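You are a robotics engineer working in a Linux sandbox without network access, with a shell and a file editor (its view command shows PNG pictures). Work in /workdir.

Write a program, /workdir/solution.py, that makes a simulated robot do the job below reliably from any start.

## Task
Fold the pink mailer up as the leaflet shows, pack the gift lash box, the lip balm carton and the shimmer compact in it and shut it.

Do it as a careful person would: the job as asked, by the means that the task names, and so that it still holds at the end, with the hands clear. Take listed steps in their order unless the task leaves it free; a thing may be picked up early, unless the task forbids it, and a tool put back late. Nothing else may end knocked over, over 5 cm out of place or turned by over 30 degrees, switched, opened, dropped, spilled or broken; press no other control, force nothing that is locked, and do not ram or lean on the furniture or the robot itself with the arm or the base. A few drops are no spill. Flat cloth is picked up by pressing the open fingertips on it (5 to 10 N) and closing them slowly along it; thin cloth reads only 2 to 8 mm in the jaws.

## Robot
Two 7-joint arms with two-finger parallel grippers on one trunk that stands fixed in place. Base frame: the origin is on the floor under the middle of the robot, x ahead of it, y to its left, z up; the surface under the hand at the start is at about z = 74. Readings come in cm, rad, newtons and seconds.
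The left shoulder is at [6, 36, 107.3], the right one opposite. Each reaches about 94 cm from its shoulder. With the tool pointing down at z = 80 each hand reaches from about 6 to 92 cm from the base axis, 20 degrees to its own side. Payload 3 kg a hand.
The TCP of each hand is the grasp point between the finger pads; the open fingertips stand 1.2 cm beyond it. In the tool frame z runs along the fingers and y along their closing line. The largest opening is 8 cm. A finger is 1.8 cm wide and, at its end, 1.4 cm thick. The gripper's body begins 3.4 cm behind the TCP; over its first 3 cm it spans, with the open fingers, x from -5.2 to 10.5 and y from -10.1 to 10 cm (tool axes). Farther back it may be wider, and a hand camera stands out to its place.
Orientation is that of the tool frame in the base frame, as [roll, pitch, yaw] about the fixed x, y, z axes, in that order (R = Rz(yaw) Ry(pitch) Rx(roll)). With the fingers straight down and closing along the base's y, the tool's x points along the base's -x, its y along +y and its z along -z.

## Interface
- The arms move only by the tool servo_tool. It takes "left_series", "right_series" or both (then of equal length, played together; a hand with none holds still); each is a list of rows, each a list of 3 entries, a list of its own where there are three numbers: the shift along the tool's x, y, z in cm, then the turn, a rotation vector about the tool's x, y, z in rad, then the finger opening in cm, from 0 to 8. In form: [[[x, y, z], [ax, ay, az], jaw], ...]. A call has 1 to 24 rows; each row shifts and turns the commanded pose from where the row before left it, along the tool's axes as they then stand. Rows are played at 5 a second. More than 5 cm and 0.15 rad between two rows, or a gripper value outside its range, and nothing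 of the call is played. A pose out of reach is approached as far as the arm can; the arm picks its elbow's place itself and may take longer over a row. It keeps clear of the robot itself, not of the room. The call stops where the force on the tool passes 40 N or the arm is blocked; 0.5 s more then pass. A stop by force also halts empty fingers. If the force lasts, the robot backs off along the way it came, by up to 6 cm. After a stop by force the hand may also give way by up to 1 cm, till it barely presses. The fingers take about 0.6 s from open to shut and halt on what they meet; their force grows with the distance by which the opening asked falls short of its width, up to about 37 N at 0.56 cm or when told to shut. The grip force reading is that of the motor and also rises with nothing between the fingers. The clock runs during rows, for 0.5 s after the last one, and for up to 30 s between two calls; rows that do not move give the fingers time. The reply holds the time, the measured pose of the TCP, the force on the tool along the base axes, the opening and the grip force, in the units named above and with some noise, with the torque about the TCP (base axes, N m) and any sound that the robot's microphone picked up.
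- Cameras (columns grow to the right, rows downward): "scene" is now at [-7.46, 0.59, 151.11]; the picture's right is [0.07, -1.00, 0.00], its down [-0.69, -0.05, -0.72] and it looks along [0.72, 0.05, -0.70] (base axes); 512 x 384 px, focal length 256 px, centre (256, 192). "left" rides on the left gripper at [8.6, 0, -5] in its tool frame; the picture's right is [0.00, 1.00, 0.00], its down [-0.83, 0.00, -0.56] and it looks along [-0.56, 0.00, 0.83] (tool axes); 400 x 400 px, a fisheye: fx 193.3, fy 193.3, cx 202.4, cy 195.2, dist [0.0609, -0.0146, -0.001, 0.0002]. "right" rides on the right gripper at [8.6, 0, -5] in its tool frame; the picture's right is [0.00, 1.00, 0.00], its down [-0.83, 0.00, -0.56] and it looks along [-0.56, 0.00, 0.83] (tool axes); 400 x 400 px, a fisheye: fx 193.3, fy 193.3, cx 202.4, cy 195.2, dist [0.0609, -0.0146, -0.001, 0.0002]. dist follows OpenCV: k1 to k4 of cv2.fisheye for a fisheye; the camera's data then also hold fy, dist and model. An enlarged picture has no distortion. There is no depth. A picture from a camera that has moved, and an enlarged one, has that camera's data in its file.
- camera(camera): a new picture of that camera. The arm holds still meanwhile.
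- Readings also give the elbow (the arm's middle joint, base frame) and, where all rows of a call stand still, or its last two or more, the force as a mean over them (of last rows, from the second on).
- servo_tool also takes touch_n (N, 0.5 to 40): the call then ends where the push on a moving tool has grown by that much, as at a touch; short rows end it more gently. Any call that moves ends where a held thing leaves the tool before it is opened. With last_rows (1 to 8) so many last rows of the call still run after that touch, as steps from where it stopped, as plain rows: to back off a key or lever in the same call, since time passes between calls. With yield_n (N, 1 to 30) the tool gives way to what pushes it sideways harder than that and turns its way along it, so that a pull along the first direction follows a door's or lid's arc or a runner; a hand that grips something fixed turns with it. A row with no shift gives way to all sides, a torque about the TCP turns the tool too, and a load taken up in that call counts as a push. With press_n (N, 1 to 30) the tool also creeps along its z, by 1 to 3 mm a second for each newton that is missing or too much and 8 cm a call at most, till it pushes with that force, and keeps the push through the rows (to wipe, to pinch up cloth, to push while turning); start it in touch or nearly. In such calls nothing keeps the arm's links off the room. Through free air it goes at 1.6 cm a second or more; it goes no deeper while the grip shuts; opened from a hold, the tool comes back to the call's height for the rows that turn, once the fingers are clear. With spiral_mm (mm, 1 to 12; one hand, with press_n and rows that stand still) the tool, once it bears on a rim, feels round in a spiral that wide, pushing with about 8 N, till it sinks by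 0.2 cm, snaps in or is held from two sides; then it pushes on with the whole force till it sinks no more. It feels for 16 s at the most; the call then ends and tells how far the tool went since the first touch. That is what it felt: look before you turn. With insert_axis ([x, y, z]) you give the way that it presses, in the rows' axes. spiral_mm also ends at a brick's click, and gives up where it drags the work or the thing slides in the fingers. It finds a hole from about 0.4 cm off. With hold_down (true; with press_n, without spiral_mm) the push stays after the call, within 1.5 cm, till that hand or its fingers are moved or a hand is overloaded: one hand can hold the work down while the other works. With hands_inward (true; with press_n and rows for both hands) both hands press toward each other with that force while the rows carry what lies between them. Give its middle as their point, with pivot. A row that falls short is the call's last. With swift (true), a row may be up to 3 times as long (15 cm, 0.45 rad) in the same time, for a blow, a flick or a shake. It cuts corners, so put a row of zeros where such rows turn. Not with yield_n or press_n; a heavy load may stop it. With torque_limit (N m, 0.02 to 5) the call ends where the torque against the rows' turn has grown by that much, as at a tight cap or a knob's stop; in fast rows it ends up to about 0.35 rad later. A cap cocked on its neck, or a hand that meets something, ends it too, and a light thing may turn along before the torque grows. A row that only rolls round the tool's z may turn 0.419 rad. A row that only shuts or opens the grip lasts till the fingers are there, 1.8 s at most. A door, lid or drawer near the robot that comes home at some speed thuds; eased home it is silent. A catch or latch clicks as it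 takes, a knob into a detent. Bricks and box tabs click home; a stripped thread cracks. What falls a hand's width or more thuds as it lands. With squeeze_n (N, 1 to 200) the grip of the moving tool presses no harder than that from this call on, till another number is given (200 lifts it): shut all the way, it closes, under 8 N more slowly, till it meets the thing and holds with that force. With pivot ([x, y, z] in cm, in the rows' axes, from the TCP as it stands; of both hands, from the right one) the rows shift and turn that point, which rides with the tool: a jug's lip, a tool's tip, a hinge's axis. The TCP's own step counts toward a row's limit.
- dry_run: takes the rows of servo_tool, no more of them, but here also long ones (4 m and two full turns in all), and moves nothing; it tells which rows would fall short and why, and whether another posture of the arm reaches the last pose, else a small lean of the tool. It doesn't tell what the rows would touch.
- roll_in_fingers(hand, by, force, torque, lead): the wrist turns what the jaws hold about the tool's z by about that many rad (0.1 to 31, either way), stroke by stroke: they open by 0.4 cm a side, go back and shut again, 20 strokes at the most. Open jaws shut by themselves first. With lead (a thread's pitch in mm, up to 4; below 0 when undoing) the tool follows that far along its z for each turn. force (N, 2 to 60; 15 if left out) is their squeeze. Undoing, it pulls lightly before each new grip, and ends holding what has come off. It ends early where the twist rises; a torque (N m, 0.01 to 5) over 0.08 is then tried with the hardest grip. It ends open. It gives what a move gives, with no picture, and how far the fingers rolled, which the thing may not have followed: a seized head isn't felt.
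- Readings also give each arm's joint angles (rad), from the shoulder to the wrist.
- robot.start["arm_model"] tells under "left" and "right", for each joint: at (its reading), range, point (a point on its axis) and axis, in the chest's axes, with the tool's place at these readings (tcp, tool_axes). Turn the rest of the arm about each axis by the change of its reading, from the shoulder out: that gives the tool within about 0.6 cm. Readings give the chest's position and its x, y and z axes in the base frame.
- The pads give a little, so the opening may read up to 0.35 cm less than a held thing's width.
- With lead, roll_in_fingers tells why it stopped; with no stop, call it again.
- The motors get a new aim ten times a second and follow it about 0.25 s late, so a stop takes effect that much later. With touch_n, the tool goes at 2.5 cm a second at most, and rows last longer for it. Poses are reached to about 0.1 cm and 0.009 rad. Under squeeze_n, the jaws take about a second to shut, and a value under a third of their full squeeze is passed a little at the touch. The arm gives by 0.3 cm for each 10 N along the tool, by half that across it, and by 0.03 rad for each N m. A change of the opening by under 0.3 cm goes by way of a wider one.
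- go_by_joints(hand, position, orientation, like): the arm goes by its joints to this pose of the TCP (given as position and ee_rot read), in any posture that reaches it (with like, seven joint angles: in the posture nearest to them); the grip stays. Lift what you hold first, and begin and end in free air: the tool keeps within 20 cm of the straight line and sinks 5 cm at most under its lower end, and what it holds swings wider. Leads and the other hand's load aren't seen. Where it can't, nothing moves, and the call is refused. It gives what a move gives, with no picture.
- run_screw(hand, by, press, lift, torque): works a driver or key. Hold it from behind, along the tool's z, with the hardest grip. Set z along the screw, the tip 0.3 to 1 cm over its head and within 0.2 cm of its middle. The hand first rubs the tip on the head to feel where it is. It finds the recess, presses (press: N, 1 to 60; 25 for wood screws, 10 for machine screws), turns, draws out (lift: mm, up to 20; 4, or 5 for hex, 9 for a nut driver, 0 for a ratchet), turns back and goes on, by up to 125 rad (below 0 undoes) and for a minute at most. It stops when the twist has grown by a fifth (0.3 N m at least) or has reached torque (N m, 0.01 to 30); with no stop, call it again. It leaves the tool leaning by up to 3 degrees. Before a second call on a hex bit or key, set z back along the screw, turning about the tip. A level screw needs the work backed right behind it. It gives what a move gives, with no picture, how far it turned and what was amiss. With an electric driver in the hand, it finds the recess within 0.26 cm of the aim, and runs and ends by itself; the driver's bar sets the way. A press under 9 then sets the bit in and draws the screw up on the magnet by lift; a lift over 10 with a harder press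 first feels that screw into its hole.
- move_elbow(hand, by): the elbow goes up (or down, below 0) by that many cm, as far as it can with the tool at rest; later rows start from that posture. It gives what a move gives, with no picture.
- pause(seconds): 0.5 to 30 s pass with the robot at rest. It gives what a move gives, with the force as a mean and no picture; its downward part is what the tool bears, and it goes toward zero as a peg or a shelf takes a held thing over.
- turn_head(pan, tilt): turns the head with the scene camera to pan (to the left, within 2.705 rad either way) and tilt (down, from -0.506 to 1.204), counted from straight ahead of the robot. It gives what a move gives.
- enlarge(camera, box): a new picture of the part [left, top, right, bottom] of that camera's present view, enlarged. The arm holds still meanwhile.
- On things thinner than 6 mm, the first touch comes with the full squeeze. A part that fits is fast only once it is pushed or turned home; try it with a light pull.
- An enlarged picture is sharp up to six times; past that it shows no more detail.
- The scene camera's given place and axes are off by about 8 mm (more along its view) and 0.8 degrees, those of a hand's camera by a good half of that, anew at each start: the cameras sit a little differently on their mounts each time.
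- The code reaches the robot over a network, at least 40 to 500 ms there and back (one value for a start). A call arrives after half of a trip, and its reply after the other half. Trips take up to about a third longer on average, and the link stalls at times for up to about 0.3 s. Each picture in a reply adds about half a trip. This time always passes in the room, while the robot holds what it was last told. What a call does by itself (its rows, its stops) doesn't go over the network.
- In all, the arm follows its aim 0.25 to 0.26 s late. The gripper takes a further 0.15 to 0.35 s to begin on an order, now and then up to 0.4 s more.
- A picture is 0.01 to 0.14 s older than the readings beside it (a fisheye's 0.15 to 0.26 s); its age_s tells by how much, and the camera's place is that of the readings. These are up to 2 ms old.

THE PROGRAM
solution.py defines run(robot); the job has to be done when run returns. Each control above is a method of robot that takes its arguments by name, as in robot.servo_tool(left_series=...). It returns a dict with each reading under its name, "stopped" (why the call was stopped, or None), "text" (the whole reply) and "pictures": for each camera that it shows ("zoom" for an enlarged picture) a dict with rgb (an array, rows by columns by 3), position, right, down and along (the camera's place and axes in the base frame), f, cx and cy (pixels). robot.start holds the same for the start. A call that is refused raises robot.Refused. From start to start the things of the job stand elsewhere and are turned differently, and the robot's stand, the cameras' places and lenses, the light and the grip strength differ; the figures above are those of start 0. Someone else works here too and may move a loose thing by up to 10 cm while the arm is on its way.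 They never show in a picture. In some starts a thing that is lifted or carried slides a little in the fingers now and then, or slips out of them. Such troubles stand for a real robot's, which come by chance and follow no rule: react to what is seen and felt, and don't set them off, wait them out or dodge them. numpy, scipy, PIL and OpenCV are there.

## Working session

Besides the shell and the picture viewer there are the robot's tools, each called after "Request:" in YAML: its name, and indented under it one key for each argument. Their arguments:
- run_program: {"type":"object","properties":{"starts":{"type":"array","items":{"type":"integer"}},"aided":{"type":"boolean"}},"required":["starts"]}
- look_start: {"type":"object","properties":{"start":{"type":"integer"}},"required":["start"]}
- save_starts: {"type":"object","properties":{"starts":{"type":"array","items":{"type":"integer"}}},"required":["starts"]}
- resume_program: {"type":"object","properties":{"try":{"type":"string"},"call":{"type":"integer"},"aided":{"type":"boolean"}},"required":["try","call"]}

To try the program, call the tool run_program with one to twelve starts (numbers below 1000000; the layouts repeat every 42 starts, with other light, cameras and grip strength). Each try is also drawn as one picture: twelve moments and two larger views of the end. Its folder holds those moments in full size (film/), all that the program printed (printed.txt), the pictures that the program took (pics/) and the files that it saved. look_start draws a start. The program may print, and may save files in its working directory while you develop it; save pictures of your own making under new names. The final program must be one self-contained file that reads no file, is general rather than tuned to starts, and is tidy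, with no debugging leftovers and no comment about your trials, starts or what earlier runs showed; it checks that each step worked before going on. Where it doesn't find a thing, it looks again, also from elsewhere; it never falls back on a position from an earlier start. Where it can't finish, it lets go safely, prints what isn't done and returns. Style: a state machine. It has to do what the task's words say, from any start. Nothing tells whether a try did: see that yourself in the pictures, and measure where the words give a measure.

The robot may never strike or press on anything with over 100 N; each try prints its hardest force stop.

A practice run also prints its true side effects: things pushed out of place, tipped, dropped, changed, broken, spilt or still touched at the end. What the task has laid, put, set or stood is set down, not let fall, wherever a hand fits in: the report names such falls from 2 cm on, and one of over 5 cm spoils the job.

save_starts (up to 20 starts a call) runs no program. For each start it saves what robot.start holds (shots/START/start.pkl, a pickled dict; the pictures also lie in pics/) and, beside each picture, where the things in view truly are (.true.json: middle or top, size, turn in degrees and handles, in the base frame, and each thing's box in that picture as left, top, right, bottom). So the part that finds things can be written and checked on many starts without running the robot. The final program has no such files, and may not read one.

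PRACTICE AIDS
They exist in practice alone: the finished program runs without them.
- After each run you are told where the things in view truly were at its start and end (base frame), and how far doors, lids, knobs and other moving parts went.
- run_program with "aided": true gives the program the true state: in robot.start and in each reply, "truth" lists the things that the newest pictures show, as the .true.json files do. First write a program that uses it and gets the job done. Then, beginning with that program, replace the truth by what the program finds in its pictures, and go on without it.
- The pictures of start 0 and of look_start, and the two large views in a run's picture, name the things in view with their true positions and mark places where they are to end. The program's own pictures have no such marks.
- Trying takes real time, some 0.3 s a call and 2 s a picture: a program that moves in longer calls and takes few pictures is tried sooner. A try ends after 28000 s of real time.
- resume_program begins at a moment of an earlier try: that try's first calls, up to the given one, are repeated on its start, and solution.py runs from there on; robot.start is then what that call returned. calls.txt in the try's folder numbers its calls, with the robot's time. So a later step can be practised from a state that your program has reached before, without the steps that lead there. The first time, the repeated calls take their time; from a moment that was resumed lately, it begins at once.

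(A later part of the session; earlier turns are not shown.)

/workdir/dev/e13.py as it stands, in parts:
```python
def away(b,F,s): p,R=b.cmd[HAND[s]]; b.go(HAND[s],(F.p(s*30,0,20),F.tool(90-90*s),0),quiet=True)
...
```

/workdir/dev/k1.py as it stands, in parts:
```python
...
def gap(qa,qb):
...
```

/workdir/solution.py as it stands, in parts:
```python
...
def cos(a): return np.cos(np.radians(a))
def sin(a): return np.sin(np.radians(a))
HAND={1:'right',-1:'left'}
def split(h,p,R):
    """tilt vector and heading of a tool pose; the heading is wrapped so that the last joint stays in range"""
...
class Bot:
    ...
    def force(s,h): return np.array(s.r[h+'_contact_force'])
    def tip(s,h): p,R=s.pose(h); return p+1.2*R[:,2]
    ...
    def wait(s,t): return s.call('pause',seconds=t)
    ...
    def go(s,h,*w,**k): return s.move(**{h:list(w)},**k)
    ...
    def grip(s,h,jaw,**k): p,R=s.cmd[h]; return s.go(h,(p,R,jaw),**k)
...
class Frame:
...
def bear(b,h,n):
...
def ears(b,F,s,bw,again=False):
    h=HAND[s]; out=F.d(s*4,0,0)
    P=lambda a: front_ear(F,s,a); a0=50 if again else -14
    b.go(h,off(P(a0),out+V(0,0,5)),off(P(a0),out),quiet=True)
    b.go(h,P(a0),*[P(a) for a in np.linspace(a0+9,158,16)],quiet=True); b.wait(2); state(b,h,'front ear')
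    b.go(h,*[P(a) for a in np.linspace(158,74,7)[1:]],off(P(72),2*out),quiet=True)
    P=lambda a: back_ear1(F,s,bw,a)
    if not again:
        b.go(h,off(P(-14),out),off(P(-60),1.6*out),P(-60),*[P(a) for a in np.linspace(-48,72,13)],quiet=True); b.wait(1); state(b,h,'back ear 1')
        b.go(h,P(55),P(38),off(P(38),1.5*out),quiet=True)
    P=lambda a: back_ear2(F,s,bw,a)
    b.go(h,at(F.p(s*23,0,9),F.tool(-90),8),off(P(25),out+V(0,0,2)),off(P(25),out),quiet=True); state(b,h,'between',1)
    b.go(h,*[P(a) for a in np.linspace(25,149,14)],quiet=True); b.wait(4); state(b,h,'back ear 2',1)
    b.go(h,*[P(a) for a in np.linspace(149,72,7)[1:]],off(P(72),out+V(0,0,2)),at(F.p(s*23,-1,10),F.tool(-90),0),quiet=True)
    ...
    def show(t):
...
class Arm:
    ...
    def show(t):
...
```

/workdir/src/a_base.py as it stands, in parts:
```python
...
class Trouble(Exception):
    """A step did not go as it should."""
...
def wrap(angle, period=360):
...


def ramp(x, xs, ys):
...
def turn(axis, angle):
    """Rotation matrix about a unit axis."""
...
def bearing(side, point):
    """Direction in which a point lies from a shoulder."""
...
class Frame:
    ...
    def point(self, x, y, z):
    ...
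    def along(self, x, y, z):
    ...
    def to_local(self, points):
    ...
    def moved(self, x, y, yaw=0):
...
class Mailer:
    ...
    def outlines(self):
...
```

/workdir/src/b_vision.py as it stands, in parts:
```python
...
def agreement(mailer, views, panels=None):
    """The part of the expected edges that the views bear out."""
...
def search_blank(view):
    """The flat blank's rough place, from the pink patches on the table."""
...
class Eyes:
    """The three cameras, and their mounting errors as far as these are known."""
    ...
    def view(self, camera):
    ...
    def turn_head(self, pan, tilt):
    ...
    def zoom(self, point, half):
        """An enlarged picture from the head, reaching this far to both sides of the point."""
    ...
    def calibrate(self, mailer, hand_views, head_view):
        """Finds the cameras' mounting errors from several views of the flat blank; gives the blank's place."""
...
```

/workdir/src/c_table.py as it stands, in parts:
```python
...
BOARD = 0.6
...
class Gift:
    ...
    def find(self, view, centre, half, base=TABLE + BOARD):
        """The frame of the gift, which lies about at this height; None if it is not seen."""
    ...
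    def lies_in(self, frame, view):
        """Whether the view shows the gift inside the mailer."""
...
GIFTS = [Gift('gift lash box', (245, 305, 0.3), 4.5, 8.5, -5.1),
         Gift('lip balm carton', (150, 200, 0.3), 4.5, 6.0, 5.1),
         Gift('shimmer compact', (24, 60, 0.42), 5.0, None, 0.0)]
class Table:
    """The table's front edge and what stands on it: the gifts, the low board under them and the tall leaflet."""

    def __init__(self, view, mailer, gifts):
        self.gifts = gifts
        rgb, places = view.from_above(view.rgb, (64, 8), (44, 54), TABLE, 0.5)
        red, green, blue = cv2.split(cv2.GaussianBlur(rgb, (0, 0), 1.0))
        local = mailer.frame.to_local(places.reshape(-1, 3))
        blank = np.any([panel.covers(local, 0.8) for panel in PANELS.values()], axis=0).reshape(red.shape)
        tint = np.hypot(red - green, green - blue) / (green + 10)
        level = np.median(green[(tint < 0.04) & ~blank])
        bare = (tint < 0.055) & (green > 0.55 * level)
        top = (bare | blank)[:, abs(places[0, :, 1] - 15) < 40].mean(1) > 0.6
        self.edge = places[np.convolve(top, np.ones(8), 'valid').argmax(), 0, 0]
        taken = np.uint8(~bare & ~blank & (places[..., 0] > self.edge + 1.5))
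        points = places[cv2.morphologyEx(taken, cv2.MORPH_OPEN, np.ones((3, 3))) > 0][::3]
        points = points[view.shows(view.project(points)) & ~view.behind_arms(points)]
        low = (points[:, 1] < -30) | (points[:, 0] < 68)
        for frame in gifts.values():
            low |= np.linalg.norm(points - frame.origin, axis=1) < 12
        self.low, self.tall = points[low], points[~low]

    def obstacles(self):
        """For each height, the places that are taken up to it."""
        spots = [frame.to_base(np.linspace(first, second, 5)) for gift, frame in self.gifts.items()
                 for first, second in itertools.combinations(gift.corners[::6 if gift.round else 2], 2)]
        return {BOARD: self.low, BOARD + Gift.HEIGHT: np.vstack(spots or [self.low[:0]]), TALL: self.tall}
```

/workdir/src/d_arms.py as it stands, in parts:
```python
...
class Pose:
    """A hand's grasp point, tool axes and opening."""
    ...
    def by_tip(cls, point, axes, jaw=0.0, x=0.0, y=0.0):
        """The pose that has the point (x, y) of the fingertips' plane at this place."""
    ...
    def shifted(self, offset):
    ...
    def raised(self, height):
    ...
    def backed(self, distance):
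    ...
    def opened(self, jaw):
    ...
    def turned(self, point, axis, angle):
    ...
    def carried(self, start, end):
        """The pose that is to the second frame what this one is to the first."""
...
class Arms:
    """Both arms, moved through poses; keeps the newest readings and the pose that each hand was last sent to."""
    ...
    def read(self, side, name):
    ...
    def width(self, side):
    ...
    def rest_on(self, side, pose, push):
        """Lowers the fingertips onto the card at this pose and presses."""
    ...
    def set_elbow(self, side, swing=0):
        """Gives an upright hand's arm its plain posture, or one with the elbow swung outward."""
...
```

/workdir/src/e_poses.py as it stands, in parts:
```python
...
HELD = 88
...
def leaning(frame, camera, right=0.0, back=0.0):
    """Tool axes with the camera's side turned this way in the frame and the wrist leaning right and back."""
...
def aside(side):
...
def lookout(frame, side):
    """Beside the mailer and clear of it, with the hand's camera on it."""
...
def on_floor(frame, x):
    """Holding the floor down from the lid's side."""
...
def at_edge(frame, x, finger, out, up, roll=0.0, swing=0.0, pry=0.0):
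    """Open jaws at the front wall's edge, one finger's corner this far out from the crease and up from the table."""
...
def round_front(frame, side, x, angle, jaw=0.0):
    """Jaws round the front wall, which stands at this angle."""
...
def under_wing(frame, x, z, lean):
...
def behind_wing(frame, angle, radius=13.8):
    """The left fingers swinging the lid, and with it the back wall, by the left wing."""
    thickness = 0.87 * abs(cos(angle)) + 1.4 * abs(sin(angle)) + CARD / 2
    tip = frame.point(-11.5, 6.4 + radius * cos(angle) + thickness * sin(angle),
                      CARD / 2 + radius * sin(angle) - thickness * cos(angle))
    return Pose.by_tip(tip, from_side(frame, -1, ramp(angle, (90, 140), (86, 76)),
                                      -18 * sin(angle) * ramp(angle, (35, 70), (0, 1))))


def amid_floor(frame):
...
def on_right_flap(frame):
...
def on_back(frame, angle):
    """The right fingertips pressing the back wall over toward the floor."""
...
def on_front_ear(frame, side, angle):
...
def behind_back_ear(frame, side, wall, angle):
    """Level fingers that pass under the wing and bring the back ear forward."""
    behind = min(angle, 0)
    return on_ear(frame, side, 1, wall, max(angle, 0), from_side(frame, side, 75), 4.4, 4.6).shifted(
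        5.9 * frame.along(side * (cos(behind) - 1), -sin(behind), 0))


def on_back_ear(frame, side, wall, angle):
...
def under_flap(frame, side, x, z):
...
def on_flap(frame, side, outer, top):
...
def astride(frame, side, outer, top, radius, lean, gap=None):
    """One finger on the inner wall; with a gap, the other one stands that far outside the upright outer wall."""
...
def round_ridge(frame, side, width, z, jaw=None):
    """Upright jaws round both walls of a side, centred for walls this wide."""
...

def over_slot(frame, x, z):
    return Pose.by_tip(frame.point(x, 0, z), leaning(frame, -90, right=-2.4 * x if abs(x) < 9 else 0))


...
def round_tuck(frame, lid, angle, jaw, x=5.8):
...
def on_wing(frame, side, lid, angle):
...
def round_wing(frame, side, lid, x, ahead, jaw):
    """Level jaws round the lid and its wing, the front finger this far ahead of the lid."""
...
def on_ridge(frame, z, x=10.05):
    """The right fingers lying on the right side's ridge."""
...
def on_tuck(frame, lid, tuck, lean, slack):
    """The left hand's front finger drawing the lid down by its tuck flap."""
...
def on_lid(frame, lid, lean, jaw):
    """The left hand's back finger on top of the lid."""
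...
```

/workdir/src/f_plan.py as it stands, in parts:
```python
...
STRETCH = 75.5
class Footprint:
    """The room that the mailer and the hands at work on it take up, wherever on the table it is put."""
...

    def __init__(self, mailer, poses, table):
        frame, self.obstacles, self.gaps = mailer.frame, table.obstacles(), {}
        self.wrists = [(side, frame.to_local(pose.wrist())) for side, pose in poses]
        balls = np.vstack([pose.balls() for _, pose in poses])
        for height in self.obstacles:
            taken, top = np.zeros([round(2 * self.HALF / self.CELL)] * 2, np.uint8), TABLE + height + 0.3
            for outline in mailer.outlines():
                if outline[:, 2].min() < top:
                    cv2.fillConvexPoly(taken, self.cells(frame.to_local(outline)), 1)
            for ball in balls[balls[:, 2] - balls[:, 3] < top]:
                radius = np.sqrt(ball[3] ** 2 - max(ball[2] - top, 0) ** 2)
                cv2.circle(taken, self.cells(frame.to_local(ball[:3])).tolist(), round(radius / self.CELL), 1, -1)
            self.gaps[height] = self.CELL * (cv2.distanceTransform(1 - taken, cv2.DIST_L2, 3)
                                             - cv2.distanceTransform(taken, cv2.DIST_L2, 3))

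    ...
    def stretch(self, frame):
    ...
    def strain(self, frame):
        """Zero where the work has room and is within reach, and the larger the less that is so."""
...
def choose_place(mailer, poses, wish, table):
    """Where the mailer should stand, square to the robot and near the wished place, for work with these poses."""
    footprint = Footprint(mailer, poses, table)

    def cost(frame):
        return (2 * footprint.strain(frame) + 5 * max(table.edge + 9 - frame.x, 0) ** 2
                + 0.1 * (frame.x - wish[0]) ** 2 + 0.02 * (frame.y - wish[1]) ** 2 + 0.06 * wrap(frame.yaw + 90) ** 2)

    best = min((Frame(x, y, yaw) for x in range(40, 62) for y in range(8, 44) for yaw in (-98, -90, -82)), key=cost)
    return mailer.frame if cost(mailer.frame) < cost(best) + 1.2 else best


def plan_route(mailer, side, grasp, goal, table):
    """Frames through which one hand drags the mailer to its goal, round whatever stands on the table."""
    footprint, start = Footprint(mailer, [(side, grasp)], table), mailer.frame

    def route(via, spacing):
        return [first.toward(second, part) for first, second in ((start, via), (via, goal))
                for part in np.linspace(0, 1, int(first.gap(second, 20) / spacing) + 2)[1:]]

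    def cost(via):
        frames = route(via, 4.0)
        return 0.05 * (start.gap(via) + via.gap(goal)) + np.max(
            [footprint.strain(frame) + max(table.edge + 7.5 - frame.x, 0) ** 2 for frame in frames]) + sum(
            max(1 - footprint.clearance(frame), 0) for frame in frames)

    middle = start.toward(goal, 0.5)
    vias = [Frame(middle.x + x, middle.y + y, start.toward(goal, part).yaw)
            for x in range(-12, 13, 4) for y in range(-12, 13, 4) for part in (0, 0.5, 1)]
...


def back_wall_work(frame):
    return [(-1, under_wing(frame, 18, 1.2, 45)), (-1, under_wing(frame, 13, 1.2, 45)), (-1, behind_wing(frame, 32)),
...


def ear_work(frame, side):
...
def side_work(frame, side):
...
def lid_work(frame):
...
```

```bash
cd /workdir && python3 - <<'E'
p='src/c_table.py'; s=open(p).read()
s=s.replace('''    def __init__(self, view, mailer, gifts):
        self.gifts = gifts
''','''    def __init__(self, view, gift_view, mailer):
''')
s=s.replace('''        taken = np.uint8(~bare''','''        self.gifts = {}
        self.find_gifts(gift_view, GIFTS)
        taken = np.uint8(~bare''')
s=s.replace("for frame in gifts.values():\n            low","for frame in self.gifts.values():\n            low")
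s=s.replace('''    def obstacles(self):''','''    def find_gifts(self, view, gifts):
        """Notes where the view shows these gifts; gives those that it does show."""
        depth = (98 - self.edge) / 2
        found = {gift: gift.find(view, (self.edge + depth, -5), (depth, 56)) for gift in gifts}
        self.gifts.update({gift: frame for gift, frame in found.items() if frame})
        return [gift for gift in gifts if found[gift]]

    def obstacles(self):''')
open(p,'w').write(s)
p='src/f_plan.py'; s=open(p).read()
s=s.replace('''    def __init__(self, mailer, poses, table):
        frame, self.obstacles, self.gaps = mailer.frame, table.obstacles(), {}''','''    def __init__(self, frame, outlines, poses, table):
        self.obstacles, self.gaps = table.obstacles(), {}''')
s=s.replace("for outline in mailer.outlines():","for outline in outlines:")
s=s.replace("Footprint(mailer, poses, table)","Footprint(mailer.frame, mailer.outlines(), poses, table)")
s=s.replace("footprint, start = Footprint(mailer, [(side, grasp)], table), mailer.frame","start = mailer.frame\n    footprint = Footprint(start, mailer.outlines(), [(side, grasp)], table)")
s=s.replace('''def back_wall_work(frame):''','''def choose_x(frame, work, wish, table):
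    """Where along the front wall a hand has most room for some work; work(x) gives the poses."""
    return min((-6, -4.4, -2, 0, 2, 3, 4.4, 6),
               key=lambda x: Footprint(frame, [], work(x), table).strain(frame) + 0.02 * (x - wish) ** 2)


def front_wall_work(frame, side, x):
    return [(side, at_edge(frame, x, 1, 7, 0)), (side, at_edge(frame, x, -1, 6, 0.6, 6, -5, 16)),
            (side, at_edge(frame, x, -1, 0, 4.85)), (-side, on_floor(frame, -0.4 * x))]


def back_wall_work(frame):''')
open(p,'w').write(s)
p='src/e_poses.py'; s=open(p).read()
s=s.replace('''def over_slot(frame, x, z):''','''def round_gift(gift, frame, z):
    """The right hand's open jaws round a gift, its wrist leaning toward the robot if the gift lies far away."""
    facing, jaw = bearing(1, frame.origin), gift.width + 2.4
    heading = facing if gift.round else facing + wrap(frame.yaw + 90 - facing, 180)
    upright = Pose.by_tip(frame.point(0, 0, BOARD), turn(UP, heading) @ FINGERS_DOWN, jaw)
    pose = upright.turned(upright.tip(), turn(UP, facing)[:, 1], -ramp(upright.stretch(1), (76, 84), (0, 18)))
    return pose.raised(z + max((jaw / 2 + 1.4) * abs(pose.axes[2, 1]) - 0.3, 0))


def over_slot(frame, x, z):''')
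open(p,'w').write(s)
E
cat > src/g_job.py <<'E'

# ---------------------------------------------------------------- the job

def angles(name, low, high, step=5):
    return [{name: float(angle)} for angle in range(low, high + 1, step)]


def require(condition, complaint):
    if not condition:
        raise Trouble(complaint)


class Work:
    """What all steps share: the mailer as last seen, the hand that holds its front wall, and looking."""

    def __init__(self, robot):
        self.arms = Arms(robot)
        self.eyes = Eyes(self.arms)
        self.mailer = self.table = self.holder = self.grasp = None
        self.latched, self.unpacked = set(), list(GIFTS)

    @property
    def frame(self):
        return self.mailer.frame

    def fold(self, name):
        return self.mailer.folds[name]

    def expect(self, folds):
        self.mailer = self.mailer.but(folds)

    def look(self, *doubts, cameras=()):
        fixed = {'front'} if self.holder else set()
        fixed |= {f'{HAND[side]} {part}' for side in self.latched
                  for part in ('outer', 'ridge', 'inner', 'front ear', 'back ear')}
        bent = {name for name in PANELS if self.fold(name)} | {name for choices in doubts for name in choices[0]}
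        self.mailer = follow_mailer(self.mailer, self.eyes.round_mailer(self.mailer), doubts, sorted(bent - fixed), cameras)

    def gift_view(self):
        return self.eyes.zoom(vec(58, -22, TABLE), 42)

    def withdraw(self, side, swing=0):
        """Takes a hand that is clear of the mailer to its lookout."""
        pose = lookout(self.frame, side)
        self.arms.go(side, pose, pose, step=4.5)
        self.arms.set_elbow(side, swing)

    def take_front(self, side, x, angle=HELD):
        """Has this hand pinch the front wall and stand it at this angle; the other hand lets go of it."""
        if self.holder == side and abs(self.frame.to_local(self.grasp.position)[0] - x) > 1.5:
            self.let_go()
        if self.holder != side:
            start, jaw = (HELD, 4) if self.holder or self.latched else (68, 6)
            pose = round_front(self.frame, side, x, start, jaw)
            self.arms.go(side, pose.shifted(self.frame.along(6 * side, -1, 9)), pose.backed(4.5))
            self.arms.go(side, pose, step=1)
            self.arms.grip(side, 0, squeeze_n=200)
            require(0.1 < self.arms.width(side) < 0.7, 'the front wall is not in the fingers')
            if self.holder:
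                self.let_go(HELD)
            self.holder, self.grasp = side, pose.opened(0)
            self.expect({'front': start})
        self.stand_front(angle)

    def stand_front(self, angle):
        crease, axis = self.frame.point(0, -6.4, CARD / 2), self.frame.along(1, 0, 0)
        change = self.fold('front') - angle
        path = [self.grasp.turned(crease, axis, part) for part in np.linspace(0, change, int(abs(change) / 5) + 2)]
        if change or self.arms.aims[self.holder].position[2] < self.grasp.position[2] - 0.1:
            self.arms.go(self.holder, *path)
        self.grasp = path[-1]
        self.expect({'front': angle})

    def let_go(self, angle=None):
        """The holding hand eases the front wall to where it rests, opens and goes to its lookout."""
        if self.holder:
            self.stand_front(angle or (HELD if self.latched else 54))
            side, self.holder = self.holder, None
            self.arms.grip(side, 3 if self.fold('front') == HELD else 6)
            clear = self.arms.aims[side].backed(5)
            self.arms.go(side, clear, clear.shifted(self.frame.along(0, -5, 4)))
            self.withdraw(side)

    def press_front(self, push):
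        self.arms.go(self.holder, self.grasp.raised(-push / 24), step=0.3)
        self.arms.bear(self.holder, push)

    def carry(self, goal):
        side, start = self.holder, self.frame
        self.arms.go(-side, aside(-side), step=4.5)
        route = plan_route(self.mailer, side, self.grasp, goal, self.table)
        self.arms.go(side, self.grasp.raised(0.4), *[self.grasp.carried(start, frame).raised(0.4) for frame in route],
                     self.grasp.carried(start, goal))
        self.grasp, self.mailer = self.grasp.carried(start, goal), self.mailer.but(frame=goal)
        require(self.arms.width(side) > 0.1, 'the mailer slipped from the fingers')
        self.withdraw(-side)

    def present(self, side, x, work, wish):
        """Brings the mailer to where the work has room, and leaves this hand holding the front wall upright."""
        if self.unpacked:
            self.table.find_gifts(self.gift_view(), self.unpacked)
        goal = choose_place(self.mailer.but({'front': HELD}), work, wish, self.table)
        if goal is not self.frame:
            if round_front(self.frame, side, x, HELD).stretch(side) < STRETCH:
                self.take_front(side, x)
            else:
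                self.take_front(-side, -6 * side)
            self.carry(goal)
            self.look()
        self.take_front(side, x)

    def free_hands(self):
        """Lets go of everything and draws both hands back the way their fingers point."""
        for side in sorted(HAND, key=lambda side: side == self.holder):
            if self.arms.pose(side).tip()[2] < TABLE + 27:
                clear = self.arms.aims[side].opened(min(8, max(3, self.arms.width(side) + 1)))
                self.arms.go(side, clear, clear.backed(0.6), step=0.2)
                clear = clear.backed(9 if clear.axes[2, 2] > -0.5 else 6)
                self.arms.go(side, clear, clear.raised(max(0, TABLE + 16 - clear.tip()[2])))
            self.arms.go(side, aside(side), step=4.5)
            self.arms.set_elbow(side)
        self.holder = None


class Job(Work):
    """The steps. Each one does what is still missing of its part, checks the result and raises Trouble if it is bad."""

    def __init__(self, robot):
        super().__init__(robot)
        self.head_poses = itertools.cycle(((0.1, 0.85), (0.25, 0.8), (-0.05, 0.9)))

    def survey(self):
        arms, eyes = self.arms, self.eyes
        arms.move({side: [aside(side)] for side in HAND}, step=4.5)
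        eyes.mounts.update({camera: np.zeros(6) for camera in MOUNT_DOUBT})
        eyes.turn_head(*next(self.head_poses))
        blank = search_blank(eyes.zoom(vec(62, 5, TABLE), 62))
        middle, views = blank.frame.point(0, 6, 0), []
        for side, x, y, heading in ((-1, -10, 13, -25), (-1, -10, -13, -25), (-1, -2, 14, -110), (1, -14, -16, 50)):
            station = Pose(vec(np.clip(middle[0] + x, 36, 64), middle[1] + y, 100), turn(UP, heading) @ FINGERS_DOWN, 8)
            arms.move({side: [station] * 2, -side: [aside(-side)] * 2}, step=4.5)
            views.append(eyes.view(HAND[side]))
        arms.go(1, aside(1), step=4.5)
        views.append(eyes.zoom(middle, 36))
        blank = eyes.calibrate(blank, views[:-1], views[-1])
        require(min(agreement(blank, [view]) for view in views) > 0.5, 'the flat mailer is not seen clearly')
        self.table = Table(eyes.zoom(vec(62, 5, TABLE), 62), self.gift_view(), blank)
        self.mailer = blank

    def fold_front(self):
        arms = self.arms
        if self.fold('front') > 40:
            return
        side = -1 if abs(wrap(self.frame.yaw + 170)) < 55 else 1
        arms.move({hand: [aside(hand)] for hand in HAND}, step=4.5)
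        arms.set_elbow(-side, 30)
        for _ in range(3):
            frame = self.frame
            x = choose_x(frame, lambda x: front_wall_work(frame, side, x), 4.4 * side if frame.yaw < -35 else 0, self.table)
            arms.go(-side, on_floor(frame, -0.4 * x).backed(14), on_floor(frame, -0.4 * x).backed(5))
            arms.go(side, at_edge(frame, x, 1, 8, 16), at_edge(frame, x, 1, 8, 8))
            self.look()
            if self.frame.gap(frame) < 1.5:
                break
            arms.go(side, arms.aims[side].raised(10), aside(side))
        arms.rest_on(-side, on_floor(self.frame, -0.4 * x), 19)
        self.lift_front(side, x)
        arms.go(-side, arms.aims[-side].raised(1.2), step=0.4)
        arms.go(-side, arms.aims[-side].backed(12))
        for hand in (side, -side):
            self.withdraw(hand)
        self.look(angles('front', 0, 70))
        require(self.fold('front') > 40, 'the front wall did not come up')

    def lift_front(self, side, x):
        """One finger's side lifts the edge a little by friction, the other gets under it and swings the wall up."""
        arms, frame = self.arms, self.frame
        low = 0.12 if frame.point(x, -12.7, 0)[0] < self.table.edge + 2 else 0.06
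        if self.fold('front') < 6:
            out, edge = 6.3 - 0.4, None
            arms.go(side, at_edge(frame, x, 1, 7, 1.2, swing=5))
            arms.go(side, *[at_edge(frame, x, 1, 7, up, swing=5) for up in (0.8, 0.5, 0.3, 0.18, low)], step=0.12)
            while edge is None:
                arms.go(side, at_edge(frame, x, 1, out, low, swing=5), step=0.12)
                push = arms.force(side) @ frame.along(0, -1, 0)
                if push > 7:
                    edge = -6.4 - frame.to_local(arms.pose(side).tip(-0.87, -2.4))[1]
                else:
                    out -= np.clip((9 - push) / 20, 0.1, 0.4)
                    require(out > 4.9, 'the edge of the front wall is not felt')
            arms.go(side, *[at_edge(frame, x, 1, out, low + 4.8 * sin(roll), roll, 5) for roll in range(1, 7)],
                    *[at_edge(frame, x, 1, out, low + 0.5, 6, swing) for swing in (3.3, 1.7, 0)],
                    *[at_edge(frame, x, -1, out, low, 6, swing) for swing in (-1.7, -3.3, -5)])
            give, lifts = 0.85 * (edge - out), [(low + 1.74 * sin(pry), pry) for pry in range(2, 17, 2)]
        else:
            edge, give, lifts = 6.3, 0.45, [(max(0.15, 6.3 * sin(self.fold('front')) - 0.8), 16)]
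            arms.go(side, at_edge(frame, x, -1, 7.5, lifts[0][0], 6, -5, 16))
        lifts += [(up, 16) for up in np.arange(lifts[-1][0] + 0.17, 4.85, 0.26)]
        arms.go(side, *[at_edge(frame, x, -1, edge - 6.3 + np.sqrt(6.3 ** 2 - (up + 0.4) ** 2) - 0.5 * sin(pry)
                                - ramp(up, (1.5, 4), (give, 0.15)), up, 6, -5, pry) for up, pry in lifts], step=0.4)

        def sweep(angle):
            slant = ramp(angle, (60, 90), (1, 0))
            return at_edge(frame, x, -1, edge - 6.16 + 4.85 * cos(angle) / sin(angle), 4.85, *(slant * vec(6, -5, 16)))

        arms.go(side, *map(sweep, range(60, 101, 4)))
        arms.wait(2)
        arms.go(side, sweep(80), sweep(65), at_edge(frame, x, -1, 7, 4.85), step=1)
        arms.go(side, at_edge(frame, x, -1, 7, 14))

    def square_up(self):
        """Drags the blank by its front wall to where both hands can work on it."""
        if self.fold('back') > 20:
            return
        frame, side = self.frame, -1 if abs(wrap(self.frame.yaw + 170)) < 55 else 1
        self.table.find_gifts(self.gift_view(), self.unpacked)
        goal = choose_place(self.mailer, back_wall_work(frame), (47, 24), self.table)
        if goal is not frame:
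            self.take_front(side, choose_x(frame, lambda x: [(side, round_front(frame, side, x, 68))], 3 * side, self.table), 68)
            self.carry(goal)
            self.let_go()
            self.look(angles('front', 35, 70), cameras=('scene',))
            require(self.frame.gap(goal) < 4, 'the mailer did not arrive at its place')

    def fold_back(self):
        arms = self.arms
        if self.fold('back') > 82:
            return
        if self.fold('back') < 25:
            self.square_up()
            self.start_back()
        else:
            start = behind_wing(self.frame, max(30, self.fold('back') + 0.5 * self.fold('lid') - 15), 14.3)
            arms.go(-1, start.shifted(self.frame.along(-9, 0, 0)), start)
        frame = self.frame
        arms.go(1, on_right_flap(frame).raised(10))
        arms.rest_on(1, on_right_flap(frame), 18)
        start = np.degrees(np.arctan2(*(frame.to_local(arms.aims[-1].tip()) - (0, 6.4, 0))[:0:-1]))
        arms.go(-1, *[behind_wing(frame, angle, ramp(angle, (50, 120), (14.3, 13.4)))
                      for angle in np.linspace(start + 10, 140, 21)])
        arms.go(1, arms.aims[1].raised(1.2), step=0.4)
        round_about = [Pose.by_tip(frame.point(21, 4, 12), leaning(frame, 10), 8),
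                       Pose.by_tip(frame.point(19, 10, 12), leaning(frame, 90), 8),
                       on_back(frame, 118).shifted(frame.along(0, 2, 3))]
        arms.go(1, arms.aims[1].raised(3), *round_about)
        self.expect({'back': 125, 'lid': 15, 'left wing': 5})
        self.look(angles('back', 0, 140))
        require(self.fold('back') > 95, 'the back wall did not come up')
        frame = self.frame
        arms.go(1, *[on_back(frame, angle) for angle in [*range(118, 147, 4), *np.linspace(146.5, 158, 20)]])
        arms.wait(6)
        arms.go(1, *[on_back(frame, angle) for angle in range(158, 117, -5)], *round_about[::-1])
        arms.go(-1, *[behind_wing(frame, angle, 13.4) for angle in range(140, 74, -5)],
                behind_wing(frame, 75, 13.4).shifted(frame.along(-10, 0, 4)))
        for side in HAND:
            self.withdraw(side)
        self.expect({'back': 90, 'lid': 1, 'left back ear': -35, 'right back ear': -35})
        self.look(angles('back', 45, 110), *[angles(f'{hand} back ear', -60, 10) for hand in HAND.values()])
        require(self.fold('back') > 82, 'the back wall does not stay up')

    def start_back(self):
        """The right hand tips the blank up, the left one gets under the wing, and the back crease is broken."""
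        arms = self.arms
        self.take_front(1, 3, 58)
        frame, grasp = self.frame, self.grasp

        def tipped(angle):
            return Pose(grasp.turned(frame.point(0, 30.8, 0), frame.along(1, 0, 0), -angle).position, grasp.axes, 0)

        arms.go(-1, under_wing(frame, 19, 12, 45), under_wing(frame, 18, 1.2, 45))
        arms.go(1, *map(tipped, np.linspace(0, 22, 6)))
        arms.go(-1, under_wing(frame, 13.2, 1.2, 45), step=1.2)
        parts = np.linspace(0, 1, 13)[1:]
        arms.move({-1: [under_wing(frame, 13.2 - 1.7 * part, 1.2 + 4.6 * part, 45 + 41 * part) for part in parts],
                   1: [tipped(22 * (1 - part)) for part in parts]})
        require(arms.width(1) > 0.1, 'the mailer slipped from the fingers')
        arms.grip(1, 6)
        self.holder = None
        arms.go(1, arms.aims[1].backed(10), amid_floor(frame).raised(11))
        arms.rest_on(1, amid_floor(frame), 15)
        arms.go(-1, *[behind_wing(frame, angle) for angle in [*range(32, 86, 4), 70, 55, 42, 30]])
        arms.go(1, arms.aims[1].raised(1.2), step=0.4)
        arms.go(1, arms.aims[1].raised(9))

    def look_at_ears(self, side):
        """The smaller of the folds of this side's ears."""
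        names = f'{HAND[side]} front ear', f'{HAND[side]} back ear'
        self.look(angles(names[0], -10, 110), angles(names[1], -50, 110))
        return min(map(self.fold, names))

    def fold_ears(self, side):
        arms, hand = self.arms, HAND[side]
        work = ear_work(self.frame, side) + (side_work(self.frame, side) if side > 0 else [])
        self.present(-side, -6 * side, work, (52, 22))
        self.withdraw(side, 50 if side < 0 else 0)
        self.look_at_ears(side)
        frame, wall, out = self.frame, self.fold('back'), self.frame.along(4 * side, 0, 0)
        if self.fold(f'{hand} front ear') < 80:
            path = [on_front_ear(frame, side, angle)
                    for angle in np.linspace(np.clip(self.fold(f'{hand} front ear') - 25, -14, 50), 158, 17)]
            arms.go(side, path[0].shifted(out + 5 * UP), path[0].shifted(out), *path)
            arms.wait(2)
            arms.go(side, *[on_front_ear(frame, side, angle) for angle in range(144, 73, -14)],
                    on_front_ear(frame, side, 72).shifted(2 * out))
        if self.fold(f'{hand} back ear') < 35:
            path = [behind_back_ear(frame, side, wall, angle) for angle in (-60, *range(-48, 73, 10))]
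            arms.go(side, path[5].shifted(1.6 * out), path[0].shifted(1.6 * out), *path)
            arms.wait(1)
            path = [behind_back_ear(frame, side, wall, angle) for angle in (55, 38)]
            arms.go(side, *path, path[-1].shifted(1.5 * out))
        if self.fold(f'{hand} back ear') < 80:
            beside = Pose.by_tip(frame.point(23 * side, 0, 9), leaning(frame, -90), 8)
            path = [on_back_ear(frame, side, wall, angle) for angle in np.linspace(25, 150, 14)]
            arms.go(side, beside, path[0].shifted(out + 2 * UP), path[0].shifted(out), *path)
            arms.wait(4)
            path = [on_back_ear(frame, side, wall, angle) for angle in range(137, 71, -13)]
            arms.go(side, *path, path[-1].shifted(out + 2 * UP), beside)
        self.withdraw(side)
        require(self.look_at_ears(side) > 75, f'the {hand} ears do not stay in')

    def fold_side(self, side):
        arms, hand = self.arms, HAND[side]
        work = side_work(self.frame, side) + (ear_work(self.frame, side) if side > 0 else lid_work(self.frame))
        self.present(-side, -6 * side, work, (52, 22) if side > 0 else (52, 15))
        if self.look_at_ears(side) < 73:
            self.fold_ears(side)
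        frame = self.frame
        arms.move({side: [under_flap(frame, side, 26.5, 8), under_flap(frame, side, 26.5, 1.6)],
                   -side: [self.grasp, self.grasp.raised(6)]})
        arms.go(side, under_flap(frame, side, 21.8, 1.6), step=1.2)
        arms.go(-side, self.grasp.raised(0.5), self.grasp, step=0.8)
        self.press_front(16)
        folds = [(outer, 8) for outer in np.linspace(14, 90, 13)] + [(90, top) for top in np.linspace(20, 62, 5)]
        path = [on_flap(frame, side, *fold) for fold in folds + [(85, 40), (65, 30), (40, 25)]]
        arms.go(side, *path, path[-1].shifted(frame.along(3 * side, 0, 2)))
        arms.go(side, astride(frame, side, 40, 22, 3.2, 36).shifted(frame.along(3 * side, 0, 0)),
                *[astride(frame, side, outer, 24, 3.2, ramp(outer, (40, 90), (36, 30))) for outer in np.linspace(40, 90, 7)],
                *[astride(frame, side, 90, top, 3.2, 28) for top in np.linspace(35, 86, 8)],
                *[astride(frame, side, 90, top, 3.2, 26, ramp(top, (88, 90, 94), (0.9, 0.5, 0))) for top in range(88, 99, 2)],
                *[astride(frame, side, 90, top, ramp(top, (100, 145), (3.2, 4.4)), ramp(top, (100, 145), (25, 4)), 0.05)
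                  for top in np.linspace(103, 145, 11)])
        clicked = self.latch(side)
        self.stand_front(HELD)
        self.withdraw(side)
        self.look_at_side(side)
        require(side in self.latched, f'the {hand} side did not latch')

    def look_at_side(self, side):
        names = [f'{HAND[side]} {part}' for part in ('outer', 'ridge', 'inner')]
        shapes = [(0, 0, 0), (90, 82, 100)] + [(outer, top / 2, top / 2) for outer in range(15, 76, 10) for top in range(10, 131, 20)]
        self.look([dict(zip(names, shape)) for shape in shapes])
        if self.fold(names[0]) > 80 and self.fold(names[1]) + self.fold(names[2]) > 160:
            self.latched.add(side)
            self.expect(dict(zip(names, shapes[1])) | {f'{HAND[side]} {end} ear': 90 for end in ('front', 'back')})

    def latch(self, side):
        """Squeezes a side's two walls together and presses the ridge with the palm till the tabs click home."""
        arms, frame, clicks = self.arms, self.frame.moved(0.05 * side, 0), self.arms.clicks
        arms.go(side, *[round_ridge(frame, side, width, 2.55) for width in (3.2, 2.8, 2.4, 2.0, 1.6, 1.25)],
                *[round_ridge(self.frame, side, 0.5, 2.55)] * 8)
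        frame = self.frame
        for _ in range(2):
            push = arms.force(side) @ frame.along(1, 0, 0)
            if abs(push) > 3:
                frame = frame.moved(np.clip(push / 22, -0.4, 0.4), 0)
                arms.go(side, round_ridge(frame, side, 0.5, 2.55))
        outward = turn(UP, bearing(side, frame.point(10 * side, 0, 0)))[:, 0]

        def at(z, jaw, inward=0.0):
            return round_ridge(frame, side, 0.9, z, jaw).shifted(
                frame.along(-side * inward, 0, 0) - 0.25 * max(0, 2.2 - z) * outward)

        def press(force, jaw, rows, inward=0.0, squeeze=200):
            arms.go(side, *[at(2.15 - force / stiffness, jaw, inward + 0.012 * row) for row in range(rows)],
                    step=0.25, squeeze_n=squeeze)
            return arms.clicks > clicks

        arms.go(side, *[at(z, 1.1) for z in (2.5, 2.45, 2.4, 2.3, 1.3)], step=0.3)
        stiffness = np.clip(arms.force(side)[2] / max(0.5, arms.pose(side).tip()[2] - TABLE - 1.3), 16, 32)
        for squeeze in (13, 15, 11, 17):
            if press(26, 1.1, 9):
                break
            arms.go(side, at(2.4, 1.1), step=0.5)
            arms.go(side, *[at(2.4, 0)] * 8, squeeze_n=7)
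            if press(31, 0, 11, squeeze=squeeze) or press(31, 1.1, 8, 0.13):
                break
            arms.go(side, at(2.45, 1.1), step=0.5)
            arms.go(side, *[at(2.45, 0.5)] * 6, *[at(z, 1.1) for z in (2.44, 2.4, 2.3)])
        press(27, 1.4, 6, 0.1)
        arms.go(side, at(2.4, 1.4), at(2.8, 3), at(10, 3), step=1.2)
        return arms.clicks > clicks

    def pack(self, gift):
        arms = self.arms
        self.let_go()
        arms.go(-1, lookout(self.frame, -1), step=4.5)
        self.look()
        arms.go(1, aside(1), step=4.5)
        if not self.table.find_gifts(self.gift_view(), [gift]):
            self.table.find_gifts(self.eyes.zoom(vec(62, 5, TABLE), 62), [gift])
        if not gift.lies_in(self.frame, self.eyes.zoom(self.frame.origin, 20)):
            self.pick_up(gift)
            frame = self.frame
            arms.go(1, arms.aims[1].raised(9), *[over_slot(frame, x, z) for x, z in ((26, 10), (gift.slot, 10), (gift.slot, 4))])
            require(arms.width(1) > gift.width - 1.2, f'the {gift.name} slipped from the fingers')
            arms.go(1, over_slot(frame, gift.slot, 2.2), step=0.5)
            arms.grip(1, arms.width(1) + 0.7)
            arms.go(1, over_slot(frame, gift.slot, 11).opened(arms.aims[1].jaw), over_slot(frame, 0, 12).opened(8))
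            inside = gift.lies_in(frame, self.eyes.view('right'))
            arms.go(1, over_slot(frame, 26, 12).opened(8))
            require(inside, f'the {gift.name} is not in the mailer')
        self.unpacked.remove(gift)
        self.table.gifts.pop(gift, None)

    def pick_up(self, gift):
        arms, frame = self.arms, self.table.gifts.get(gift)
        require(frame, f'the {gift.name} is not seen')
        arms.go(1, round_gift(gift, frame, 14), step=4.5)
        for height in (6, 6, 14, 6, 6):
            arms.go(1, round_gift(gift, frame, height), round_gift(gift, frame, height))
            seen = gift.find(self.eyes.view('right'), frame.origin[:2], (16, 16))
            near = seen and height < 10 and np.linalg.norm(seen.origin - frame.origin) < 1.2
            frame = self.table.gifts[gift] = seen or frame
            if near:
                break
        else:
            raise Trouble(f'the {gift.name} is not seen from above')
        arms.go(1, round_gift(gift, frame, 2.6))
        arms.go(1, round_gift(gift, frame, 0.45), step=0.5, touch_n=10)
        arms.grip(1, 0, squeeze_n=20)
        require(gift.width - 1.2 < arms.width(1) < gift.width + 0.8, f'the {gift.name} is not in the fingers')

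    def lid_lean(self):
        return self.fold('back') + self.fold('lid') - 90

    def fold_tuck(self):
        arms = self.arms
        self.withdraw(1)
        self.look(angles('tuck', 0, 70))
        if self.fold('tuck') < 30:
            self.present(-1, -6, lid_work(self.frame), (52, 15))
            self.press_front(12)
            frame, lid, start = self.frame, self.lid_lean(), self.fold('tuck')
            arms.go(1, round_tuck(frame, lid, start, 5, 18), round_tuck(frame, lid, start, 5))
            arms.grip(1, 0, squeeze_n=200)
            if arms.width(1) > 0.1:
                arms.go(1, *[round_tuck(frame, lid, angle, 0) for angle in np.linspace(start, 92, 14)])
                arms.wait(1)
                arms.go(1, *[round_tuck(frame, lid, angle, 0) for angle in np.linspace(92, 48, 5)])
            arms.grip(1, 3)
            arms.go(1, round_tuck(frame, lid, 48, 3, 19))
            self.look(angles('tuck', 0, 70))
            require(self.fold('tuck') > 30, 'the tuck flap is not folded')

    def fold_wing(self, side):
        arms, name = self.arms, f'{HAND[side]} wing'
        if self.holder == side:
            self.withdraw(-side)
        self.present(-side, -6 if side > 0 else 5, lid_work(self.frame), (52, 15))
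        self.press_front(12)
        for hold in (0.5, 4, 12):
            frame, lid = self.frame, self.lid_lean()
            path = [on_wing(frame, side, lid, angle) for angle in (-30, *range(-10, 81, 10))]
            arms.go(side, path[0].shifted(frame.along(7 * side, 0, 0)), *path,
                    *[round_wing(frame, side, lid, 9.95, 3.4, jaw) for jaw in (1, 2, 3, 4.4, 4.4, 4.4)])
            arms.go(side, round_wing(frame, side, lid, 6.2, 3.4, 4.4), step=0.6)
            arms.go(side, *[round_wing(frame, side, lid, 6.2, *jaws) for jaws in ((3, 3.7), (2.5, 3), (2, 2.3), (1.4, 1.6))],
                    round_wing(frame, side, lid, 6.2, 0.8, 1).opened(0), squeeze_n=200)
            arms.wait(hold)
            arms.go(side, *[round_wing(frame, side, lid, 6.2, *jaws) for jaws in ((1.5, 2), (2.4, 3.2), (3.4, 4.4), (3.4, 4.4))],
                    round_wing(frame, side, lid, 10.5, 3.4, 4.4), step=1.2)
            arms.go(side, round_wing(frame, side, lid, 19, 3.4, 4.4))
            self.withdraw(side)
            self.look(angles(name, 0, 120, 4))
            if self.fold(name) > 90:
                return
        require(self.fold(name) > 86, f'the {name} does not stay in')

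    def shut(self):
        arms = self.arms
        self.let_go()
        self.look()
        frame = self.frame
        arms.go(1, on_ridge(frame, 5, 19))
        arms.rest_on(1, on_ridge(frame, 0), 17)
        stages = [(-4, 30, 0, 0), (-4, 50, 0, 0), (-1, 65, 0, 0), (3, 80, 0, 0), (8, 95, 0, 0), (14, 105, 3, 0),
                  (22, 110, 8, 0.1), (30, 112, 13, 0.2), (38, 113, 18, 0.3), (46, 113, 23, 0.3), (53, 113, 28, 0.3),
                  (59, 113, 32, 0.3), (64, 113, 35, 0.3), (68, 112, 35, 0.3), (71, 110, 35, 0.3)]
        path = [on_tuck(frame, *stage) for stage in stages]
        arms.go(-1, path[0].shifted(frame.along(-22, 0, 3)), path[0].raised(3), path[0])
        arms.go(-1, *path, step=1)
        arms.go(-1, *[on_lid(frame, 71 + 5 * part, 35 * (1 - part), 4 + 2.5 * part) for part in np.linspace(0.2, 1, 6)])
        arms.go(-1, on_lid(frame, 92, 0, 6.5), step=0.5)
        arms.wait(10)
        arms.go(-1, arms.aims[-1].raised(10))
        arms.go(1, on_ridge(frame, 1), on_ridge(frame, 5, 19))
        for side in HAND:
            self.withdraw(side)
        arms.wait(3)
        self.expect({'tuck': 95})
        self.look(angles('lid', 0, 96, 4))
        require(self.lid_lean() > 84, 'the lid does not stay shut')

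    def recover(self):
        self.free_hands()
        if self.table:
            for side in HAND:
                self.withdraw(side)
            doubts = [angles('front', 0, 90), angles('back', 0, 110)] if not self.latched else []
            self.look(*doubts)


def run(robot):
    job = Job(robot)
    states = [('find the mailer', job.survey), ('fold the front wall', job.fold_front), ('fold the back wall', job.fold_back),
              ('fold the left ears', lambda: job.fold_ears(-1)), ('fold the right ears', lambda: job.fold_ears(1)),
              ('fold the right side', lambda: job.fold_side(1)), ('fold the left side', lambda: job.fold_side(-1)),
              *[(f'pack the {gift.name}', lambda gift=gift: job.pack(gift)) for gift in GIFTS],
              ('fold the tuck flap', job.fold_tuck), ('fold the right wing', lambda: job.fold_wing(1)),
              ('fold the left wing', lambda: job.fold_wing(-1)), ('shut the lid', job.shut)]
    state, failures = 0, 0
    while state < len(states) and failures < 4:
        name, step = states[state]
        try:
            if failures:
                job.recover()
            step()
            state, failures = state + 1, 0
        except (Trouble, robot.Refused) as trouble:
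            failures += 1
            print(f'Could not {name}: {trouble}.')
    try:
        job.free_hands()
    except (Trouble, robot.Refused) as trouble:
        print(f'The hands are not clear: {trouble}.')
    if state < len(states):
        print('Not done: ' + ', '.join(name for name, _ in states[state:]) + '.')
E
cat > dev/debug.py <<'E'

# ======== debug layer (never in the final program)
import pickle, traceback, time as _time
np.set_printoptions(precision=2, suppress=True, linewidth=200)
OVERRIDE = @OVERRIDE@
MAXFAIL = @MAXFAIL@
STOP = @STOP@
TN = {'front wall': 'front', 'back wall': 'back', 'lid': 'lid', 'tuck flap': 'tuck'}
for _h in ('left', 'right'):
    TN.update({f'{_h} front ear': f'{_h} front ear', f'{_h} back ear': f'{_h} back ear', f'{_h} outer wall': f'{_h} outer',
               f'{_h} wall top': f'{_h} ridge', f'{_h} inner wall': f'{_h} inner', f'{_h} lid wing': f'{_h} wing'})
PIV = {'back wall': (0, 6.4), 'front wall': (0, -6.4), 'left outer wall': (-10.33, 0), 'right outer wall': (10.33, 0)}
class D: T = {}; fresh = {}; n = 0; looks = 0; views = None; fails = 0; job = None
def sh(name): return ''.join(w[0] for w in name.split()) if ' ' in name else name[:2]
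def fr(f): return f'({f.x:.1f},{f.y:.1f},{f.yaw:.1f})'
_call = Arms.call
def call(self, control, **k):
    D.n += 1; r = _call(self, control, **k)
    t = r.get('truth')
    if t and r.get('pictures'):
        for x in (t.get('things', []) if isinstance(t, dict) else t): D.T[x['name']] = x; D.fresh[x['name']] = x
    for l in r['text'].splitlines():
        if l.startswith('heard'): print(f'  #{D.n}', l[:80])
    if r.get('stopped'): print(f'  #{D.n} STOP', r['stopped'][:110])
    return r
Arms.call = call
_move = Arms.move
def move(self, paths, step=3.0, **o):
    import sys
    f = sys._getframe(1)
    while f.f_code.co_name in ('go', 'grip', 'move'): f = f.f_back
    try: _move(self, paths, step, **o)
    finally:
        for s in paths:
            p = self.pose(s); g = paths[s][-1]; e = p.position - g.position; F = self.force(s)
            a = np.degrees(Rotation.from_matrix(p.axes.T @ g.axes).magnitude())
            hot = np.linalg.norm(F) > 33 or (np.linalg.norm(F) < 6 and (np.linalg.norm(e) > 0.45 or a > 2.5))
            print(('!' if hot else '.') + f' #{D.n} {f.f_code.co_name}:{f.f_lineno} {HAND[s][0]} e{e} {a:.0f}d F{np.round(F)} w{self.width(s):.2f}/{float(self.read(s, "finger_force")):.0f}'
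                  + (f' q{np.round(self.read(s, "joint angles"), 1)}' if hot else ''))
Arms.move = move
def true_mailer(m):
    T = D.fresh
    if 'pink mailer' not in T: return None, {}
    c = T['pink mailer']; A = [(0, 0)]; B = [c['centre'][:2]]; yaw = c['yaw']
    for n, x in T.items():
        if n[12:] in PIV: A.append(PIV[n[12:]]); B.append(x['pivot'][:2])
    A = np.array(A, float); B = np.array(B); a = A - A.mean(0); b = B - B.mean(0)
    if len(A) > 2: yaw += np.clip(wrap(np.degrees(np.arctan2((a[:, 0] * b[:, 1] - a[:, 1] * b[:, 0]).sum(), (a * b).sum())) - yaw), -.5, .5)
    folds = {TN[n[12:]]: x['now'] for n, x in T.items() if n[12:] in TN and 'now' in x}
    return Frame(*(B.mean(0) - turn(UP, yaw)[:2, :2] @ A.mean(0)), yaw), folds
_round = Eyes.round_mailer
def round_mailer(self, m):
    D.fresh = {}; D.views = _round(self, m); return D.views
Eyes.round_mailer = round_mailer
_follow = follow_mailer
def follow_mailer(mailer, views, doubts, loose, cameras=()):
    import sys
    f = sys._getframe(2); G, folds = true_mailer(mailer); D.looks += 1; mounts = {k: v.copy() for k, v in views[0].mounts.items()}
    pickle.dump(dict(views=[(v.picture, v.camera, v.arms) for v in views], mounts=mounts, frame=(mailer.frame.x, mailer.frame.y, mailer.frame.yaw),
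                     folds=mailer.folds, doubts=doubts, loose=loose, cameras=cameras, true=G and (G.x, G.y, G.yaw), true_folds=folds, things=dict(D.fresh),
                     where=f.f_code.co_name, call=D.n), open(f'look{D.looks:02d}.pkl', 'wb'))
    t = _time.process_time()
    try: m = _follow(mailer, views, doubts, loose, cameras)
    except Trouble:
        print('LOOK FAILED')
        if not (OVERRIDE and G): raise
        m = mailer
    out = f'L{D.looks} #{D.n} t{D.job.arms.readings["time_s"]:.0f} {f.f_code.co_name} a{agreement(m, views):.2f} {_time.process_time() - t:.0f}s '
    if G:
        out += f'{fr(G)} err{np.r_[G.to_local(m.frame.origin)[:2], wrap(m.frame.yaw - G.yaw)]} '
        out += ' '.join(f'{sh(n)}={a:.0f}' + (f'({m.folds[n]:.0f})' if abs(m.folds[n] - a) > 4 else '') for n, a in folds.items() if abs(a) > 2 or abs(m.folds[n]) > 4)
        if OVERRIDE:
            m = m.but({n: a for n, a in folds.items() if abs(m.folds[n] - a) > 5 and (n in loose or abs(a) > 8) and not (n == 'front' and D.job.holder)}, G if G.gap(m.frame) > 0.5 else None)
    else: out += fr(m.frame) + ' ' + ' '.join(f'{sh(n)}={a:.0f}' for n, a in m.folds.items() if abs(a) > 2)
    print(out); return m
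class Halt(Exception): pass
def _wrap(name):
    old = getattr(Job, name)
    def new(self, *a):
        D.job = self; print(f'== {name} {[getattr(x, "name", x) for x in a]} #{D.n} t{self.arms.readings["time_s"]:.0f}')
        if name == STOP: raise Halt()
        try: r = old(self, *a)
        except Trouble as e:
            D.fails += 1
            if D.fails >= MAXFAIL:
                print('TROUBLE', e); self.eyes.round_mailer(self.mailer) if self.mailer else None; G, folds = true_mailer(None)
                print('   true', G and fr(G), ' '.join(f'{sh(n)}={x:.0f}' for n, x in folds.items() if abs(x) > 2)); raise Halt()
            raise
        if name == 'survey':
            G, _ = true_mailer(None)
            print('   survey', fr(self.frame), G and np.r_[G.to_local(self.frame.origin)[:2], wrap(self.frame.yaw - G.yaw)], 'edge', self.table.edge, *[fr(f) for f in self.table.gifts.values()])
        if name == 'pack' and a[0].name in D.T: x = D.T[a[0].name]; print('   lies', self.frame.to_local(np.array(x['centre'])), x['yaw'])
        pickle.dump({k: v for k, v in dump_state(self).items()}, open(f'state{D.n}.pkl', 'wb'))
        return r
    setattr(Job, name, new)
def dump_state(j):
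    tf = lambda f: (f.x, f.y, f.yaw)
    return dict(frame=tf(j.frame), folds=j.mailer.folds, mounts=j.eyes.mounts, holder=j.holder, grasp=j.grasp and (j.grasp.position, j.grasp.axes), latched=j.latched,
                unpacked=[GIFTS.index(g) for g in j.unpacked], edge=j.table.edge, low=j.table.low, tall=j.table.tall, gifts={GIFTS.index(g): tf(f) for g, f in j.table.gifts.items()},
                aims={s: (p.position, p.axes, p.jaw) for s, p in j.arms.aims.items()}) if j.table else {}
for _n in ('survey', 'fold_front', 'fold_back', 'fold_ears', 'fold_side', 'pack', 'fold_tuck', 'fold_wing', 'shut', 'recover'): _wrap(_n)
_run = run
def run(robot):
    try: _run(robot)
    except Halt: print('HALT')
    except Exception: print(traceback.format_exc())
    for _ in range(40): print(' ' * 100)
E
cat > build.sh <<'E'
#!/bin/bash
# ./build.sh            -> final program ; ./build.sh debug OVERRIDE MAXFAIL STOP
cd /workdir; cat src/*.py > solution.py
if [ "$1" = debug ]; then sed "s/@OVERRIDE@/${2:-1}/; s/@MAXFAIL@/${3:-1}/; s/@STOP@/'${4:-none}'/" dev/debug.py >> solution.py; fi
python3 -m py_compile solution.py && wc -l solution.py
E
chmod +x build.sh
cat > lg.sh <<'E'
#!/bin/bash
# ./lg.sh RUN [width] : brief logs of all starts of a run
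cd /workdir; for d in runs/$1_*; do echo "--- $d"; grep -v '^ *$' $d/printed.txt | grep -v '^\. ' | cut -c1-${2:-170}; done
E
chmod +x lg.sh; ./build.sh debug 1 1; python3 -m pyflakes solution.py 2>/dev/null | head
```

```text
1677 solution.py
```

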